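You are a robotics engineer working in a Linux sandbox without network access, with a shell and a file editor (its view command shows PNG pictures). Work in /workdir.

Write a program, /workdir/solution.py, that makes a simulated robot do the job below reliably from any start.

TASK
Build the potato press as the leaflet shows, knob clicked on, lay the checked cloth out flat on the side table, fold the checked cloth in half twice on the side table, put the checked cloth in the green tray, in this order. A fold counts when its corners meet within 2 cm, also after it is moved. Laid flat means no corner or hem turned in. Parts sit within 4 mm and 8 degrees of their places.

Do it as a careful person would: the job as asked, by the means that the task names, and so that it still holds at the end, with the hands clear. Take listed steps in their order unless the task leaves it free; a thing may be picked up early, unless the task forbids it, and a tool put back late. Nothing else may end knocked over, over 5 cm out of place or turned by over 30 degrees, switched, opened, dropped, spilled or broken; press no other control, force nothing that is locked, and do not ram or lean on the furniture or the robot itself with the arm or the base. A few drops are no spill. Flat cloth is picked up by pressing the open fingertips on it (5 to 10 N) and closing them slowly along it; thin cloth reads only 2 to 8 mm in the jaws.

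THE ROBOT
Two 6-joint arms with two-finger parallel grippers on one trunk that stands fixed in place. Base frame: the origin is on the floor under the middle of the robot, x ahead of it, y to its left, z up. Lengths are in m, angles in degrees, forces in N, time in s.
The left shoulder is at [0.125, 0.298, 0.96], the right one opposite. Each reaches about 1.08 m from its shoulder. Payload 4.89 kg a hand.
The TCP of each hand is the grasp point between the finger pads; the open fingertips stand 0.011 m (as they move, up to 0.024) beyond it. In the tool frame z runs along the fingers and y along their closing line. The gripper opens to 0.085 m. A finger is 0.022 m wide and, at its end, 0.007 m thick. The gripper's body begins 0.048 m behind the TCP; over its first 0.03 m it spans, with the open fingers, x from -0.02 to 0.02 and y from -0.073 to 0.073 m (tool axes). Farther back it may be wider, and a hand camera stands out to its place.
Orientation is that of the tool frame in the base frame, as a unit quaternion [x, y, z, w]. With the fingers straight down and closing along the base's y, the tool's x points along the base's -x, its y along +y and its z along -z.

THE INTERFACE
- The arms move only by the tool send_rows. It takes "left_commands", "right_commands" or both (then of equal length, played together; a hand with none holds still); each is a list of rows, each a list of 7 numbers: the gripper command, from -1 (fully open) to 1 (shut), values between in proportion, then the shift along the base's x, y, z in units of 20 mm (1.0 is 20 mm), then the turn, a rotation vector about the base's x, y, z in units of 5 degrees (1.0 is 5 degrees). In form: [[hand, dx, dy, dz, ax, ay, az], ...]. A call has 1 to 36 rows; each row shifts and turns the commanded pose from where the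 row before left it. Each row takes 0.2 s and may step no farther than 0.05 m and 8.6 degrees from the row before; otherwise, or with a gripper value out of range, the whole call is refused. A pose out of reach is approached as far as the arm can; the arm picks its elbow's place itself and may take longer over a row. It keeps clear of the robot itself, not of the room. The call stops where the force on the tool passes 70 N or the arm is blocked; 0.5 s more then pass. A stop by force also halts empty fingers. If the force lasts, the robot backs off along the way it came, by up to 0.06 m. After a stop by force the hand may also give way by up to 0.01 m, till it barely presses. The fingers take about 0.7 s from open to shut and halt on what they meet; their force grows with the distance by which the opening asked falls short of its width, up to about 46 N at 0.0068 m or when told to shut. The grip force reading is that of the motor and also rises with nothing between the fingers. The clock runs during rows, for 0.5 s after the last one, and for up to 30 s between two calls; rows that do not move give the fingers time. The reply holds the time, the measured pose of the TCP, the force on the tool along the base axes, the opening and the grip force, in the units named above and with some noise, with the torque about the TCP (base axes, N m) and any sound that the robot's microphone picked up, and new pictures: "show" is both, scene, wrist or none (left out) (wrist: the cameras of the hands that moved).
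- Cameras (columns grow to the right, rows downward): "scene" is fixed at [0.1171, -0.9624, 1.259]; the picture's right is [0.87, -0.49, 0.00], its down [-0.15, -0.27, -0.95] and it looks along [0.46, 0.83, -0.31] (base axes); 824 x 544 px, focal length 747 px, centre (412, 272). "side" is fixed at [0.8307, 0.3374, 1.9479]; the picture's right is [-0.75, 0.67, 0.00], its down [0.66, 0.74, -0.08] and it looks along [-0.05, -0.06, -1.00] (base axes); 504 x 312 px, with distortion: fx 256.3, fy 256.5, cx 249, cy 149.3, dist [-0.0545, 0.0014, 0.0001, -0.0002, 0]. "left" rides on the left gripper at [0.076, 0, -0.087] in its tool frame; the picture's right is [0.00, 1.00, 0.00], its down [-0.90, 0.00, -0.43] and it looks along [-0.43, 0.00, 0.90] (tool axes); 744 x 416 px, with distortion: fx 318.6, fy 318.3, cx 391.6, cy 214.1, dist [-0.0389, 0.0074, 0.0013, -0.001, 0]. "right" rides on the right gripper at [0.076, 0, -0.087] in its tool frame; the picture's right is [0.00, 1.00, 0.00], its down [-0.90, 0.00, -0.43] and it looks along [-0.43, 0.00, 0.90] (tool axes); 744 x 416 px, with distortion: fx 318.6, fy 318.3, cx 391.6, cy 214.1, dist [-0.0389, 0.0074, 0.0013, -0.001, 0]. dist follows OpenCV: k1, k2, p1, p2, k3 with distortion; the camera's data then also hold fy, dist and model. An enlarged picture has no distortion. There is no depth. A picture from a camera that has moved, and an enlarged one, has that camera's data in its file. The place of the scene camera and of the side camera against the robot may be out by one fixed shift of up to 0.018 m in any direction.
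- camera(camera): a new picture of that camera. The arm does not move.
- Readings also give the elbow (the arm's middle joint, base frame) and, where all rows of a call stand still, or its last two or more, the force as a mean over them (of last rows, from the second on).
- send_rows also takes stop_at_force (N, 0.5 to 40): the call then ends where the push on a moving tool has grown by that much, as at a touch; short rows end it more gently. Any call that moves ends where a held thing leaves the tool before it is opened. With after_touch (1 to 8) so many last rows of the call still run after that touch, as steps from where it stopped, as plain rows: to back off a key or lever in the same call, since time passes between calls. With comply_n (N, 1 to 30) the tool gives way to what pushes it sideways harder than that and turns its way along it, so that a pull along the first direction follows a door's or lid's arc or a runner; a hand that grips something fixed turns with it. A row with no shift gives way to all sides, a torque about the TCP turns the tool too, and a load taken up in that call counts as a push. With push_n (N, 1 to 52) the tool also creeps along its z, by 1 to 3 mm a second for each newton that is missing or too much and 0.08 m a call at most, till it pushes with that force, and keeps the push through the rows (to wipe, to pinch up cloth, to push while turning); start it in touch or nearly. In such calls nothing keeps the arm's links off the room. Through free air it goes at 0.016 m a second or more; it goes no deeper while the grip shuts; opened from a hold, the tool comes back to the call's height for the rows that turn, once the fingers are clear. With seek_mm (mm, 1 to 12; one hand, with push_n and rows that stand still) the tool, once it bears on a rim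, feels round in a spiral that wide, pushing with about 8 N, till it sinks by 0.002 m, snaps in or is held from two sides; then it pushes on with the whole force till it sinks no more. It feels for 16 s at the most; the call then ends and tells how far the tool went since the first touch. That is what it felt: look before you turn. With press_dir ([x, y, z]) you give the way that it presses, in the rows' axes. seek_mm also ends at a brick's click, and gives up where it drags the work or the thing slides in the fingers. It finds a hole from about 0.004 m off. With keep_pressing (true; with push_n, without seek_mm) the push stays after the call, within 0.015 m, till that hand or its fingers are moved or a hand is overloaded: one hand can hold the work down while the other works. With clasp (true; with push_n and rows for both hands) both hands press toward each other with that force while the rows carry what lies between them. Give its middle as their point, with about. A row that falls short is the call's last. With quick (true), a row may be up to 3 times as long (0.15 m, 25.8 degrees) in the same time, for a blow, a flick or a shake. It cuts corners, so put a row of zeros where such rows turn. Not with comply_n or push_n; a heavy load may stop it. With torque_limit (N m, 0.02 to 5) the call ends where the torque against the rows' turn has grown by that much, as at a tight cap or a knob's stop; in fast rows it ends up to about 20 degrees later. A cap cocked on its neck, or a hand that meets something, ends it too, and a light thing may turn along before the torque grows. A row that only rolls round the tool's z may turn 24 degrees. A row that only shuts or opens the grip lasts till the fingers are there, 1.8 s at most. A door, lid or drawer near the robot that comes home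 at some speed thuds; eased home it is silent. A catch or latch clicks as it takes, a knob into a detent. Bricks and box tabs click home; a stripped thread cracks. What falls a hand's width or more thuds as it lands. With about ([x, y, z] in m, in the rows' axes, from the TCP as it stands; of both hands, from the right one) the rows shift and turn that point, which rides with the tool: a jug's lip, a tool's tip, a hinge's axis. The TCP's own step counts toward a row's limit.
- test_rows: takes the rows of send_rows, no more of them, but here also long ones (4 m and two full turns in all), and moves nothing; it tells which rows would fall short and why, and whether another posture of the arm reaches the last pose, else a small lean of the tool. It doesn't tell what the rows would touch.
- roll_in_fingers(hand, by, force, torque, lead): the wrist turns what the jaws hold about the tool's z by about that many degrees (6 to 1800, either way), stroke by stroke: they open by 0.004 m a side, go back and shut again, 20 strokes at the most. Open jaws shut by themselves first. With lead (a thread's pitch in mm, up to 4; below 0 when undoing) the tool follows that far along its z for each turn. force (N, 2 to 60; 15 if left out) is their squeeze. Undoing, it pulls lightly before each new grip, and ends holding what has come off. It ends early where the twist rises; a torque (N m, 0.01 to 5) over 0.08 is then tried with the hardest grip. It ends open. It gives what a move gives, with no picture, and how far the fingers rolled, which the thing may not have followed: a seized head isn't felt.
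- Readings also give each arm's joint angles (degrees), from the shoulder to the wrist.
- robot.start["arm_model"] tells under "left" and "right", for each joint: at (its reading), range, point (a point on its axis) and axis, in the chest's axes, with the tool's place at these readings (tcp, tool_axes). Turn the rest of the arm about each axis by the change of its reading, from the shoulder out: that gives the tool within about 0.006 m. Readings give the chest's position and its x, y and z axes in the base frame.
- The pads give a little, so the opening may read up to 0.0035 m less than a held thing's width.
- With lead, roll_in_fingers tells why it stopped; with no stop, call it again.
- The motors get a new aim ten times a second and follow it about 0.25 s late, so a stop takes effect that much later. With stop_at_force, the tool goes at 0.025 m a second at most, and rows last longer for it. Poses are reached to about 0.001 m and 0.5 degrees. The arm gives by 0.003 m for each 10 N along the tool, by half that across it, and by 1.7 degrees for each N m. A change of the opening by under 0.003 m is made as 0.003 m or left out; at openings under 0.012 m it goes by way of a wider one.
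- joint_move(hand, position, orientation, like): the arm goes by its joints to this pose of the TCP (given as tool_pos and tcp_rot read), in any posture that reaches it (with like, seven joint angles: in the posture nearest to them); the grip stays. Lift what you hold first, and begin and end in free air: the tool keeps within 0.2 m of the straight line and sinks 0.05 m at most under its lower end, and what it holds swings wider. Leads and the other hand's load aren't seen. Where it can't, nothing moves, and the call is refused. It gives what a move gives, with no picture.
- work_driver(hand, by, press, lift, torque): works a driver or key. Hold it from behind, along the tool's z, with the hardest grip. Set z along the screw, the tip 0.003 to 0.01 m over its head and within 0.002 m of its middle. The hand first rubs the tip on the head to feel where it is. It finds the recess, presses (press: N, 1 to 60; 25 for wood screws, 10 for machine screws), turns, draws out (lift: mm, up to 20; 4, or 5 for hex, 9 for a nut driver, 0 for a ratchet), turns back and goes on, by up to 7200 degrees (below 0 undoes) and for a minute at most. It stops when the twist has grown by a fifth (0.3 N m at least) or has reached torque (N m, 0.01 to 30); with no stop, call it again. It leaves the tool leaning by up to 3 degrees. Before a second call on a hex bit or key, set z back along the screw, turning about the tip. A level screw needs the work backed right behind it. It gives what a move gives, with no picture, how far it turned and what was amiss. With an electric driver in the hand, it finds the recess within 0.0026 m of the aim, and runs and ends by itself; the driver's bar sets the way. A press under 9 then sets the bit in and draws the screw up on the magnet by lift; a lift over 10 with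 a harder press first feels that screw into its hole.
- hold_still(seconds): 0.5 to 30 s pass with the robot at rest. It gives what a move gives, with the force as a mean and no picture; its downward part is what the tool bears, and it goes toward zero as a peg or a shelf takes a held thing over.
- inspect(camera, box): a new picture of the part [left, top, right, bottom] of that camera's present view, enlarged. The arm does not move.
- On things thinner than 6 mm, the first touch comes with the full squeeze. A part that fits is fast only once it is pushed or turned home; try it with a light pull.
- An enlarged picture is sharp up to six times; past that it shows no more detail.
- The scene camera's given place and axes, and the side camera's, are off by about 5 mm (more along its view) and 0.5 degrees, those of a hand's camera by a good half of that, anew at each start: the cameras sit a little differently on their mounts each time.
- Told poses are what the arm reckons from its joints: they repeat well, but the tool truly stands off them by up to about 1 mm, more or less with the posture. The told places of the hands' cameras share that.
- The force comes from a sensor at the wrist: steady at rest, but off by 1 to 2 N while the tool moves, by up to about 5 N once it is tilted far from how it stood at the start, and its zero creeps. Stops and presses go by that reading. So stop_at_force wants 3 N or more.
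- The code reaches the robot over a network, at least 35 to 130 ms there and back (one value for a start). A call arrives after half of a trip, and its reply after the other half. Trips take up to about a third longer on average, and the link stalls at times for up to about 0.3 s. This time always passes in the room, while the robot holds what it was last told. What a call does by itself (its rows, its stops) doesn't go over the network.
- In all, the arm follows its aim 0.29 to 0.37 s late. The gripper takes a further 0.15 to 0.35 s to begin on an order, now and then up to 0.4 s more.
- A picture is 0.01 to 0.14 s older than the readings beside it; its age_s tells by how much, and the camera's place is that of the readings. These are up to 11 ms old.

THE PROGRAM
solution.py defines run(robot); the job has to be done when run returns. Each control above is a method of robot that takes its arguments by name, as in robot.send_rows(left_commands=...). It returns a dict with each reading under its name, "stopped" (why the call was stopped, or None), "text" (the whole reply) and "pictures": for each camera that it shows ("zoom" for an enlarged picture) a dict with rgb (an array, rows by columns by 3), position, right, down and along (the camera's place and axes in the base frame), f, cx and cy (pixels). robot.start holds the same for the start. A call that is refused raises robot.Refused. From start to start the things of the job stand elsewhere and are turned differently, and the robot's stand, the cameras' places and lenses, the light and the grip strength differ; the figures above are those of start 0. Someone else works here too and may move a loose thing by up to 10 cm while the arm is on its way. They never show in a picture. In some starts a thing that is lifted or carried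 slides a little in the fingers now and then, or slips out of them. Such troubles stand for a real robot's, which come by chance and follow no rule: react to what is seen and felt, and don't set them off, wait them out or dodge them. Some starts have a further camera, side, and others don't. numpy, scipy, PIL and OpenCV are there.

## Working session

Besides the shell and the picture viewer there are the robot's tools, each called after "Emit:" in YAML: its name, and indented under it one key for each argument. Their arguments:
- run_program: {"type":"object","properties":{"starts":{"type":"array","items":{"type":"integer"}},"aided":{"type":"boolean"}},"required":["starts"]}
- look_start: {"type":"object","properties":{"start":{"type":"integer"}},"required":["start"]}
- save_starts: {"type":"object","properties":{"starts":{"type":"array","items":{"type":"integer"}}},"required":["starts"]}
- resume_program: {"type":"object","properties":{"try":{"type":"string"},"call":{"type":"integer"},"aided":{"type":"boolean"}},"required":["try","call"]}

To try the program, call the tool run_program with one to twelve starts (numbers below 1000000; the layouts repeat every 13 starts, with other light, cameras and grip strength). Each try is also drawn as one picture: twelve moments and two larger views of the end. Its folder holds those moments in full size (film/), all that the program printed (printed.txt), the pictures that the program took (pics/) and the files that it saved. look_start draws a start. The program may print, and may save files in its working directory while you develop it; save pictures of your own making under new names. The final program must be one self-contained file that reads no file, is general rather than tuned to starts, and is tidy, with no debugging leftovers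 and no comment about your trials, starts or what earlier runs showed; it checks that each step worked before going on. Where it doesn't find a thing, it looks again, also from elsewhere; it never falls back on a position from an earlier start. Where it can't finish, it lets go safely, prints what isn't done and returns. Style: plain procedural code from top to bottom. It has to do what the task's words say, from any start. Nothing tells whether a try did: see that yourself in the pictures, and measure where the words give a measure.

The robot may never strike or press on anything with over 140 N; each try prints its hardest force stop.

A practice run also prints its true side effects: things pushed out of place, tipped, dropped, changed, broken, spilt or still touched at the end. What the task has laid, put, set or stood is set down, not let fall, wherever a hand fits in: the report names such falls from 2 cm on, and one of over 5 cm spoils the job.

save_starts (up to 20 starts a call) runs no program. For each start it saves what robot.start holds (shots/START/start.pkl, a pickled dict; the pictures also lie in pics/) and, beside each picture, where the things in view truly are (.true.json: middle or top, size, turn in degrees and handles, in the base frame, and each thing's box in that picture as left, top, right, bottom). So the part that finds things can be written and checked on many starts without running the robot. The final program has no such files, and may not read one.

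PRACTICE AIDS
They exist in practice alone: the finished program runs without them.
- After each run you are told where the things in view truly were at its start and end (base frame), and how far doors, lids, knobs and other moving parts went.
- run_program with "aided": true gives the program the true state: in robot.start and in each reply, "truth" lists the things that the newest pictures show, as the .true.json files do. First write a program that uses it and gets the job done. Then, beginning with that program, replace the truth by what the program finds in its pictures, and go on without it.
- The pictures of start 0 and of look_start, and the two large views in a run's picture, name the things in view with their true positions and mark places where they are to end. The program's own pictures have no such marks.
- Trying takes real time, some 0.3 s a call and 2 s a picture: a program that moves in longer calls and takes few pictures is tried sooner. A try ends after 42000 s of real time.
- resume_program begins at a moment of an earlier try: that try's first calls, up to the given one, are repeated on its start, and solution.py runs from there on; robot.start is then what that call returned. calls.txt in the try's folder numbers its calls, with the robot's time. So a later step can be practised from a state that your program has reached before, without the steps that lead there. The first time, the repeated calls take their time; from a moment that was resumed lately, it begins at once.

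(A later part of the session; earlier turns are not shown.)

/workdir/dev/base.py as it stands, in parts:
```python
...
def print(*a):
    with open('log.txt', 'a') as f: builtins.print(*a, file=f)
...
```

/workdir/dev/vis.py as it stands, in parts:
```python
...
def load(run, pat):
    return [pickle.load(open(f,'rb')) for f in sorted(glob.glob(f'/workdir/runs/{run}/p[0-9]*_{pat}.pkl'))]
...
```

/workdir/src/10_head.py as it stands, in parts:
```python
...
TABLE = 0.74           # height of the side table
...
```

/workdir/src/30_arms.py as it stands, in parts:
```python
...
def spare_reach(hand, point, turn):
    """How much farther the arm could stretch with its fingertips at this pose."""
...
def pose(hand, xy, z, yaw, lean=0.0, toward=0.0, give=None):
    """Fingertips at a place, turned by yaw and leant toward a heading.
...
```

View /workdir/m.png

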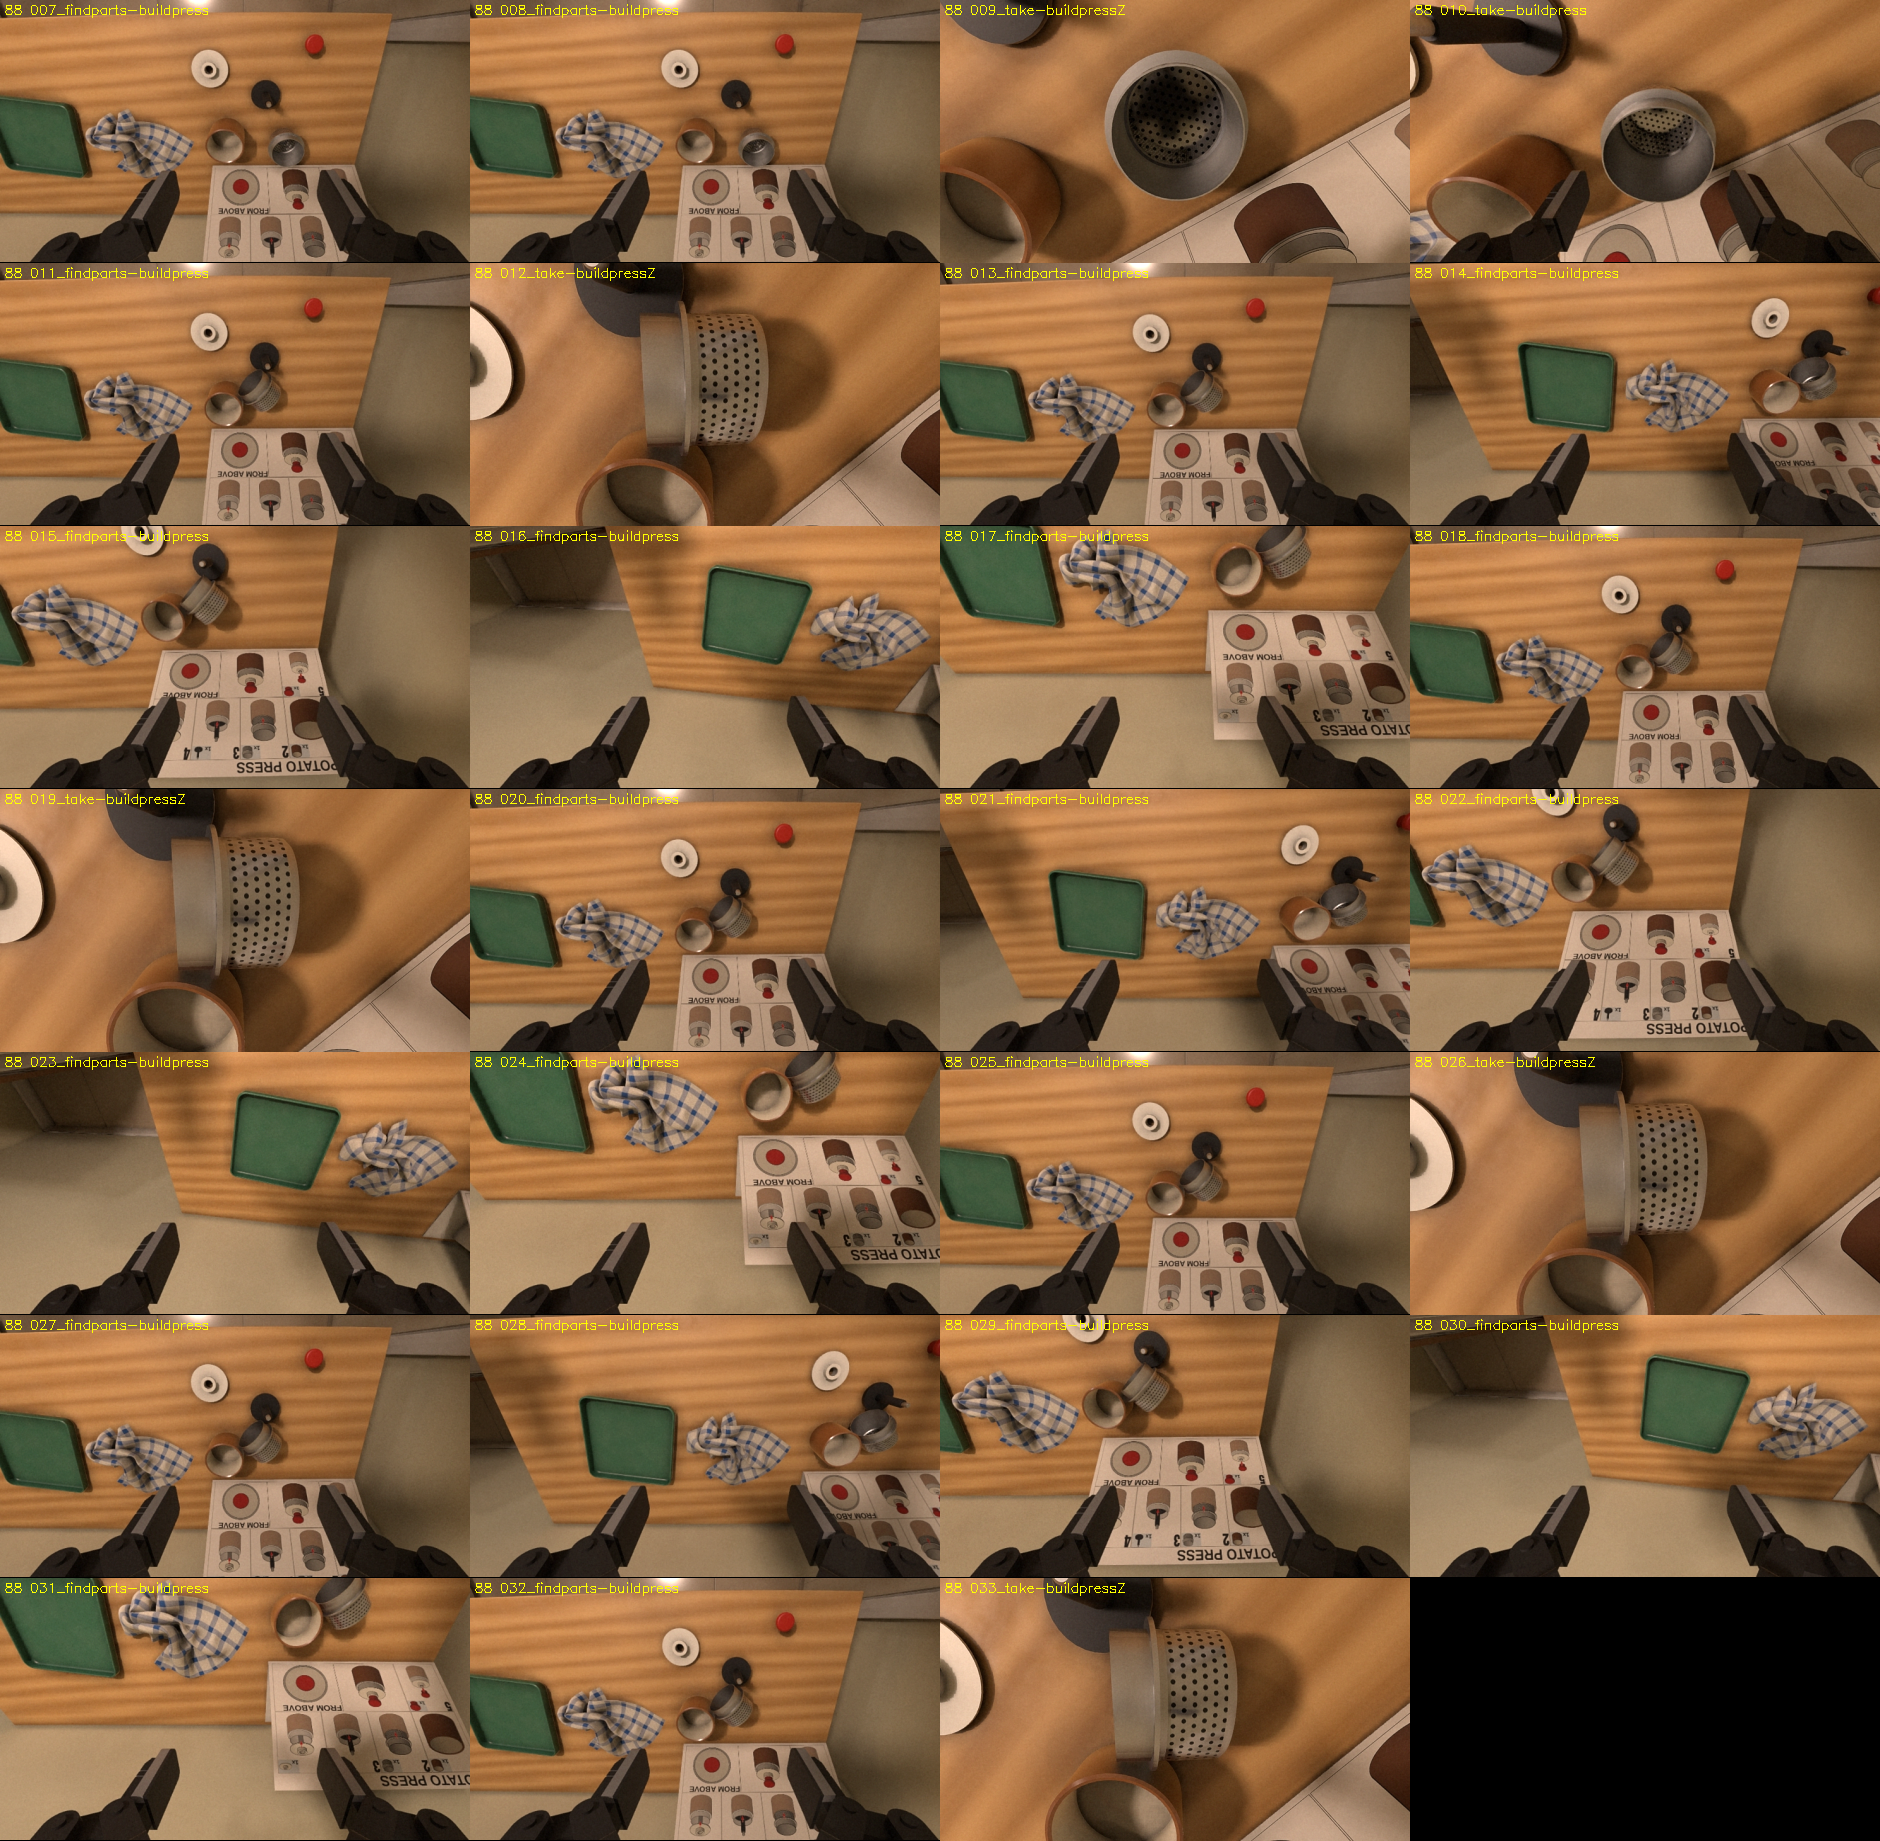

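```bash
cd /workdir && for d in runs/013_* runs/014_* runs/016_* runs/017_*; do [ -f $d/log.txt ] || continue; x=$(awk '/OK build_press/{exit} {print}' $d/log.txt | grep -E "^FAIL (take|put_on|aim)|left the tool" | grep -v "^FAIL put_on.*left the tool" | cut -c1-120 | sed 's/stopped in row//; s/; the commanded.*//' | head -3 | tr '\n' '|'); [ -n "$x" ] && echo "${d#runs/} $x"; done; echo; grep -l "left the tool" runs/01[4-7]_*/log.txt | wc -l; grep -h "left the tool" runs/01[4-7]_*/log.txt | grep -v ^FAIL | cut -c1-150
```

```text
013_start52 FAIL take ['knob'] the knob is not where it was|FAIL take ['knob'] the knob is not where it was|FAIL take ['knob'] the knob is not where it was|
013_start53 FAIL take ['sieve'] the sieve has moved|FAIL take ['knob'] the knob is not where it was|FAIL take ['knob'] the knob is not where it was|
013_start54 FAIL take ['knob'] the knob is not where it was|FAIL take ['knob'] the knob is not where it was|FAIL take ['knob'] the knob is not where it was|
013_start55 FAIL take ['knob'] the knob is not where it was|FAIL take ['knob'] the knob is not where it was|FAIL take ['knob'] the knob is not where it was|
013_start56 FAIL take ['knob'] the knob is not where it was|FAIL take ['knob'] the knob is not where it was|FAIL take ['knob'] the knob is not where it was|
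013_start57 FAIL take ['knob'] the knob is not where it was|FAIL take ['knob'] the knob is not where it was|FAIL take ['knob'] the knob is not where it was|
013_start58 FAIL take ['knob'] the knob is not where it was|FAIL take ['knob'] the knob is not where it was|FAIL take ['knob'] the knob is not where it was|
013_start59 FAIL take ['knob'] the knob is not where it was|FAIL take ['knob'] the knob is not where it was|FAIL take ['knob'] the knob is not where it was|
013_start60 FAIL take ['knob'] the knob is not where it was|FAIL take ['knob'] the knob is not where it was|FAIL take ['knob'] the knob is not where it was|
013_start61 FAIL take ['knob'] the knob is not where it was|FAIL take ['knob'] the knob is not where it was|FAIL take ['knob'] the knob is not where it was|
013_start62 FAIL take ['knob'] the knob is not where it was|FAIL take ['knob'] the knob is not where it was|FAIL take ['knob'] the knob is not where it was|
013_start63 FAIL aim_at_press ['lid'] the press is not where it was|FAIL put_on ['lid'] the press is not where it was|FAIL take ['knob'] the knob is not where it was|
014_start65   30.7 #23 put_on/build_press 3 l [884,665,896] F[0,0,0] w64.0 STOP  3 (left hand): the held thing left th|
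014_start68 FAIL take ['sieve'] the sieve has moved|
014_start73   83.6 #61 put_on/build_press 5 l [689,421,898] F[0,0,-1] w0.0 STOP  5 (left hand): the held thing left th|
016_start1   72.8 #32 pinch/take_near_corners/experiment 2 l [670,326,758] F[0,0,0] w0.0 r [673,14,758] F[0,0,0] w1.5 STOP stopped |FAIL pinch []  2 (left hand): the held thing left the tool|FAIL take_near_corners []  2 (left hand): the held thing left the tool|
016_start14   83.9 #32 pinch/take_near_corners/experiment 2 l [745,382,758] F[1,0,0] w0.0 r [699,83,756] F[0,0,-1] w0.5 STOP stopped|FAIL pinch []  2 (left hand): the held thing left the tool|FAIL take_near_corners []  2 (left hand): the held thing left the tool|
016_start16   73.3 #32 pinch/take_near_corners/experiment 2 l [662,342,757] F[0,0,0] w0.0 r [660,37,758] F[0,0,0] w0.0 STOP stopped |FAIL pinch []  2 (left hand): the held thing left the tool|FAIL take_near_corners []  2 (left hand): the held thing left the tool|
016_start27   67.3 #32 pinch/take_near_corners/experiment 2 l [701,338,758] F[0,0,0] w2.0 r [673,32,757] F[1,1,0] w0.0 STOP stopped |FAIL pinch []  2 (right hand): the held thing left the tool|FAIL take_near_corners []  2 (right hand): the held thing left the tool|
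016_start3   68.3 #32 pinch/take_near_corners/experiment 2 l [667,371,758] F[1,1,0] w0.0 r [646,67,758] F[0,0,0] w0.0 STOP stopped |FAIL pinch []  2 (left hand): the held thing left the tool|FAIL take_near_corners []  2 (left hand): the held thing left the tool|
016_start40   68.6 #32 pinch/take_near_corners/experiment 2 l [708,355,758] F[0,0,-1] w0.0 r [670,49,757] F[0,0,0] w1.6 STOP stopped|FAIL pinch []  2 (left hand): the held thing left the tool|FAIL take_near_corners []  2 (left hand): the held thing left the tool|
016_start42   71.5 #32 pinch/take_near_corners/experiment 2 l [697,356,757] F[0,0,0] w0.0 r [691,52,757] F[0,1,0] w2.3 STOP stopped |FAIL pinch []  2 (left hand): the held thing left the tool|FAIL take_near_corners []  2 (left hand): the held thing left the tool|
016_start53   74.0 #32 pinch/take_near_corners/experiment 2 l [705,359,757] F[0,-1,0] w0.0 r [692,52,758] F[0,0,-1] w0.0 STOP stoppe|FAIL pinch []  2 (right hand): the held thing left the tool|FAIL take_near_corners []  2 (right hand): the held thing left the tool|
016_start55   68.5 #31 set_fingers/pinch/take_near_corners 9 l [639,349,742] F[0,0,0] w0.0 r [636,42,742] F[0,1,2] w2.4 STOP stopped|FAIL pinch []  7 (left hand): the held thing left the tool|FAIL take_near_corners []  7 (left hand): the held thing left the tool|
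016_start66 FAIL take_near_corners [] the cloth is not in the fingers as it should be|  99.8 #45 pinch/take_near_corners/experiment 2 l [675,331,758] F[0,0,-1] w0.0 r [664,21,758] F[0,0,-1] w0.0 STOP stoppe|FAIL pinch []  2 (left hand): the held thing left the tool|
017_start80   86.0 #61 put_on/build_press 5 l [717,556,907] F[0,0,0] w23.2 STOP  5 (left hand): the held thing left th|  106.8 #75 put_on/build_press 5 l [696,542,906] F[-1,0,0] w0.0 STOP  5 (left hand): the held thing left t|
017_start81 FAIL take ['sieve'] the sieve has moved|
017_start82   30.3 #23 put_on/build_press 3 l [895,640,897] F[1,0,0] w67.3 STOP  3 (left hand): the held thing left th|
017_start88   32.3 #23 put_on/build_press 3 l [908,598,896] F[0,0,0] w69.6 STOP  3 (left hand): the held thing left th|FAIL take ['sieve'] the sieve is not where it was|FAIL take ['sieve'] the sieve is not where it was|
017_start90 FAIL take ['sieve'] the sieve has moved|

18
  30.7 #23 put_on/build_press 3 l [884,665,896] F[0,0,0] w64.0 STOP stopped in row 3 (left hand): the held thing left the tool; the commanded pose is 
  249.1 #147 set_fingers/pinch/take_near_corners 9 l [720,240,742] F[0,1,1] w27.5 r [823,-51,765] F[0,1,1] w28.1 STOP stopped in row 3 (right hand): t
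  272.2 #159 set_fingers/pinch/take_near_corners 11 l [728,242,741] F[-1,0,5] w38.9 r [831,-47,764] F[0,1,2] w40.3 STOP stopped in row 3 (right hand):
  297.2 #172 pinch/take_near_corners/lay_flat 2 l [718,237,758] F[0,0,-1] w1.7 r [822,-52,781] F[-1,0,0] w0.0 STOP stopped in row 2 (right hand): the 
  319.9 #184 set_fingers/pinch/take_near_corners 11 l [733,240,742] F[0,0,1] w28.4 r [829,-50,765] F[0,0,1] w27.3 STOP stopped in row 5 (right hand): 
  342.9 #196 set_fingers/pinch/take_near_corners 9 l [715,235,742] F[0,0,1] w29.6 r [819,-54,765] F[-1,0,1] w29.9 STOP stopped in row 3 (right hand): 
  365.7 #208 set_fingers/pinch/take_near_corners 11 l [721,237,741] F[0,0,2] w38.0 r [820,-55,764] F[0,-1,0] w40.3 STOP stopped in row 3 (right hand):
  387.9 #220 set_fingers/pinch/take_near_corners 9 l [712,234,742] F[0,0,2] w29.6 r [820,-52,765] F[-1,0,3] w28.1 STOP stopped in row 3 (right hand): 
  411.3 #232 set_fingers/pinch/take_near_corners 11 l [721,237,742] F[0,0,0] w27.5 r [825,-53,765] F[0,1,4] w29.9 STOP stopped in row 5 (right hand): 
  438.4 #245 pinch/take_near_corners/lay_flat 2 l [712,233,758] F[0,1,-1] w2.3 r [818,-55,781] F[0,0,-1] w0.0 STOP stopped in row 2 (right hand): the 
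  83.6 #61 put_on/build_press 5 l [689,421,898] F[0,0,-1] w0.0 STOP stopped in row 5 (left hand): the held thing left the tool; the commanded pose is 
  204.1 #131 pinch/take_tips/lay_flat 2 r [743,177,761] F[0,0,-1] w0.0 STOP stopped in row 2 (right hand): the held thing left the tool; the commanded
  72.8 #32 pinch/take_near_corners/experiment 2 l [670,326,758] F[0,0,0] w0.0 r [673,14,758] F[0,0,0] w1.5 STOP stopped in row 2 (left hand): the held
  83.9 #32 pinch/take_near_corners/experiment 2 l [745,382,758] F[1,0,0] w0.0 r [699,83,756] F[0,0,-1] w0.5 STOP stopped in row 2 (left hand): the hel
  73.3 #32 pinch/take_near_corners/experiment 2 l [662,342,757] F[0,0,0] w0.0 r [660,37,758] F[0,0,0] w0.0 STOP stopped in row 2 (left hand): the held
  100.4 #45 pinch/take_near_corners/experiment 2 l [657,340,757] F[0,0,0] w1.2 r [650,37,758] F[0,0,0] w0.0 STOP stopped in row 2 (right hand): the he
  127.5 #58 pinch/take_near_corners/experiment 2 l [642,343,757] F[0,0,0] w2.4 r [639,45,757] F[0,0,0] w0.0 STOP stopped in row 2 (right hand): the he
  67.3 #32 pinch/take_near_corners/experiment 2 l [701,338,758] F[0,0,0] w2.0 r [673,32,757] F[1,1,0] w0.0 STOP stopped in row 2 (right hand): the hel
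  95.8 #45 pinch/take_near_corners/experiment 2 l [686,339,758] F[0,0,0] w2.3 r [662,42,758] F[1,0,0] w0.0 STOP stopped in row 2 (right hand): the hel
  68.3 #32 pinch/take_near_corners/experiment 2 l [667,371,758] F[1,1,0] w0.0 r [646,67,758] F[0,0,0] w0.0 STOP stopped in row 2 (left hand): the held
  100.0 #45 pinch/take_near_corners/experiment 2 l [666,370,758] F[0,0,0] w0.0 r [645,67,758] F[0,0,0] w0.0 STOP stopped in row 2 (right hand): the he
  127.8 #58 pinch/take_near_corners/experiment 2 l [663,367,758] F[0,-1,-1] w0.0 r [642,67,757] F[0,0,0] w2.1 STOP stopped in row 2 (left hand): the h
  68.6 #32 pinch/take_near_corners/experiment 2 l [708,355,758] F[0,0,-1] w0.0 r [670,49,757] F[0,0,0] w1.6 STOP stopped in row 2 (left hand): the hel
  101.1 #45 pinch/take_near_corners/experiment 2 l [696,348,758] F[0,1,0] w0.0 r [663,39,758] F[0,0,0] w2.8 STOP stopped in row 2 (left hand): the hel
  123.3 #58 pinch/take_near_corners/experiment 2 l [690,347,759] F[0,0,0] w0.0 r [642,47,757] F[0,0,0] w2.3 STOP stopped in row 2 (left hand): the hel
  71.5 #32 pinch/take_near_corners/experiment 2 l [697,356,757] F[0,0,0] w0.0 r [691,52,757] F[0,1,0] w2.3 STOP stopped in row 2 (left hand): the held
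  125.2 #58 pinch/take_near_corners/experiment 2 l [681,348,758] F[0,0,0] w0.0 r [668,46,757] F[0,1,0] w2.3 STOP stopped in row 2 (left hand): the hel
  74.0 #32 pinch/take_near_corners/experiment 2 l [705,359,757] F[0,-1,0] w0.0 r [692,52,758] F[0,0,-1] w0.0 STOP stopped in row 2 (right hand): the h
  101.4 #45 pinch/take_near_corners/experiment 2 l [698,358,757] F[0,0,0] w0.0 r [687,50,757] F[0,0,-1] w0.0 STOP stopped in row 2 (right hand): the h
  68.5 #31 set_fingers/pinch/take_near_corners 9 l [639,349,742] F[0,0,0] w0.0 r [636,42,742] F[0,1,2] w2.4 STOP stopped in row 7 (left hand): the hel
  97.4 #44 pinch/take_near_corners/experiment 2 l [628,349,758] F[0,0,-1] w0.0 r [619,43,757] F[0,0,0] w2.0 STOP stopped in row 2 (left hand): the hel
  124.7 #57 pinch/take_near_corners/experiment 2 l [616,345,757] F[0,0,-1] w0.0 r [599,35,758] F[0,0,0] w2.0 STOP stopped in row 2 (left hand): the he
  99.8 #45 pinch/take_near_corners/experiment 2 l [675,331,758] F[0,0,-1] w0.0 r [664,21,758] F[0,0,-1] w0.0 STOP stopped in row 2 (left hand): the he
  127.2 #58 pinch/take_near_corners/experiment 2 l [666,329,757] F[1,0,0] w0.0 r [654,20,757] F[0,0,-1] w0.0 STOP stopped in row 2 (left hand): the he
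  86.0 #61 put_on/build_press 5 l [717,556,907] F[0,0,0] w23.2 STOP stopped in row 5 (left hand): the held thing left the tool; the commanded pose is 
  106.8 #75 put_on/build_press 5 l [696,542,906] F[-1,0,0] w0.0 STOP stopped in row 5 (left hand): the held thing left the tool; the commanded pose is
  30.3 #23 put_on/build_press 3 l [895,640,897] F[1,0,0] w67.3 STOP stopped in row 3 (left hand): the held thing left the tool; the commanded pose is 
  32.3 #23 put_on/build_press 3 l [908,598,896] F[0,0,0] w69.6 STOP stopped in row 3 (left hand): the held thing left the tool; the commanded pose is 
  327.1 #185 set_fingers/pinch/take_tip 10 l [996,742,755] F[-2,0,3] w35.2 STOP stopped in row 3 (left hand): the held thing left the tool; the comman
  338.6 #189 set_fingers/pinch/take_tip 13 l [995,726,755] F[-4,-1,3] w0.0 STOP stopped in row 13 (left hand): the held thing left the tool; the comma
```

```bash
cd /workdir && python - <<'E'
import json,glob,numpy as np
for s in range(13):
    fs=glob.glob(f'shots/{s}/**/*.true.json',recursive=True)
    T={}
    for f in fs:
        j=json.load(open(f)); j=j if isinstance(j,list) else j.get('things',j)
        for t in j: T[t['name']]=t
    if s==0: print(list(T)); print(T.get([k for k in T if 'leaf' in k][0]))
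    tr=T['cloth tray']; a=np.radians(tr['yaw']%90); c=tr['top']
    side=c[1]+(0.1125-0.015)*(np.cos(a)+np.sin(a))+0.015
    lf=T[[k for k in T if 'leaf' in k][0]]
    print(s,'tray',c[:2],round(tr['yaw']%90),'side %.3f'%side,'leaf',lf.get('top') or lf.get('centre') or lf.get('middle'), lf.get('yaw'))
E
```

```text
['press beaker', 'press sieve', 'press plunger', 'guide lid', 'press knob', 'checked cloth', 'side table', 'cloth tray']Traceback (most recent call last):
  File "<stdin>", line 8, in <module>
IndexError: list index out of range
```

```bash
cd /workdir
cat src/10_head.py src/20_vision.py src/25_flat_vision.py src/30_arms.py src/40_press.py src/50_cloth.py > /tmp/lib.py && python - <<'E'
import json,glob,numpy as np
exec(open('/tmp/lib.py').read())
for s in range(13):
    T={}
    for f in glob.glob(f'/workdir/shots/{s}/**/*.true.json',recursive=True):
        j=json.load(open(f)); j=j if isinstance(j,list) else j.get('things',j)
        for t in j: T[t['name']]=t
    tr=T['cloth tray']; a=np.radians(tr['yaw']%90); c=tr['top']
    side=c[1]+(0.1125-0.015)*(np.cos(a)+np.sin(a))+0.015
    print(s,'tray',c[:2],round(tr['yaw']%90),'side %.3f'%side, 'cloth', T['checked cloth']['centre'][:2])
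def lean(h,x,y,z,yaw=0): return round(np.degrees(np.arccos(-pose(h,(x,y),TABLE+z,yaw)[1].apply([0,0,1])[2])))
for y in (-0.05,0.05,0.1,0.13,0.17,0.22): print(y,[lean('right',x,y,0.012) for x in (0.8,0.85,0.9,0.92,0.94,0.96,0.98)],[lean('left',x,y,0.012) for x in (0.9,0.94,0.98)])
print(lean('right',.988,.172,.025))
def d(hand,point,turn): return 0.816-spare_reach(hand,np.array(point),turn)
for p in ((.576,.268,.755),(.545,.231,.767),(.562,.252,.762)): print(round(d('left',p,pose('left',p[:2],p[2],-90,70,0)[1]),3))
for l in (45,50,55,60):
    print(l,[round(d('left',(.593-.04*np.sin(np.radians(l)),y,.748+.04*np.cos(np.radians(l))),pose('left',(.6,y),.75,-90,l,0)[1]),3) for y in (.2,.25,.3,.35,.42)])
E
```

```text
0 tray [0.909, -0.182] 32 side -0.033 cloth [0.858, 0.165]
1 tray [0.868, -0.178] 25 side -0.033 cloth [0.905, 0.208]
2 tray [0.865, -0.165] 19 side -0.026 cloth [0.922, 0.186]
3 tray [0.848, -0.153] 63 side -0.007 cloth [0.887, 0.206]
4 tray [0.889, -0.061] 83 side 0.063 cloth [0.819, 0.182]
5 tray [0.894, -0.114] 81 side 0.013 cloth [0.857, 0.148]
6 tray [0.792, -0.116] 25 side 0.029 cloth [0.827, 0.215]
7 tray [0.826, -0.07] 76 side 0.063 cloth [0.847, 0.15]
8 tray [0.858, -0.165] 64 side -0.020 cloth [0.862, 0.168]
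9 tray [0.839, -0.081] 86 side 0.038 cloth [0.828, 0.141]
10 tray [0.891, -0.086] 81 side 0.041 cloth [0.907, 0.173]
11 tray [0.838, -0.102] 60 side 0.046 cloth [0.868, 0.136]
12 tray [0.925, -0.111] 21 side 0.030 cloth [0.818, 0.135]
-0.05 [0, 0, 2, 6, 10, 14, 20] [12, 20, 30]
0.05 [0, 2, 12, 16, 20, 26, 30] [2, 10, 20]
0.1 [0, 8, 18, 22, 28, 34, 40] [0, 6, 14]
0.13 [4, 12, 22, 28, 32, 38, 48] [0, 4, 12]
0.17 [8, 18, 28, 34, 42, 52, 60] [0, 2, 10]
0.22 [16, 26, 40, 48, 60, 60, 60] [0, 0, 8]
60
0.319
0.306
0.311
45 [np.float64(0.297), np.float64(0.271), np.float64(0.249), np.float64(0.233), np.float64(0.222)]
50 [np.float64(0.295), np.float64(0.268), np.float64(0.246), np.float64(0.23), np.float64(0.217)]
55 [np.float64(0.297), np.float64(0.271), np.float64(0.249), np.float64(0.232), np.float64(0.219)]
60 [np.float64(0.305), np.float64(0.278), np.float64(0.257), np.float64(0.24), np.float64(0.227)]
```

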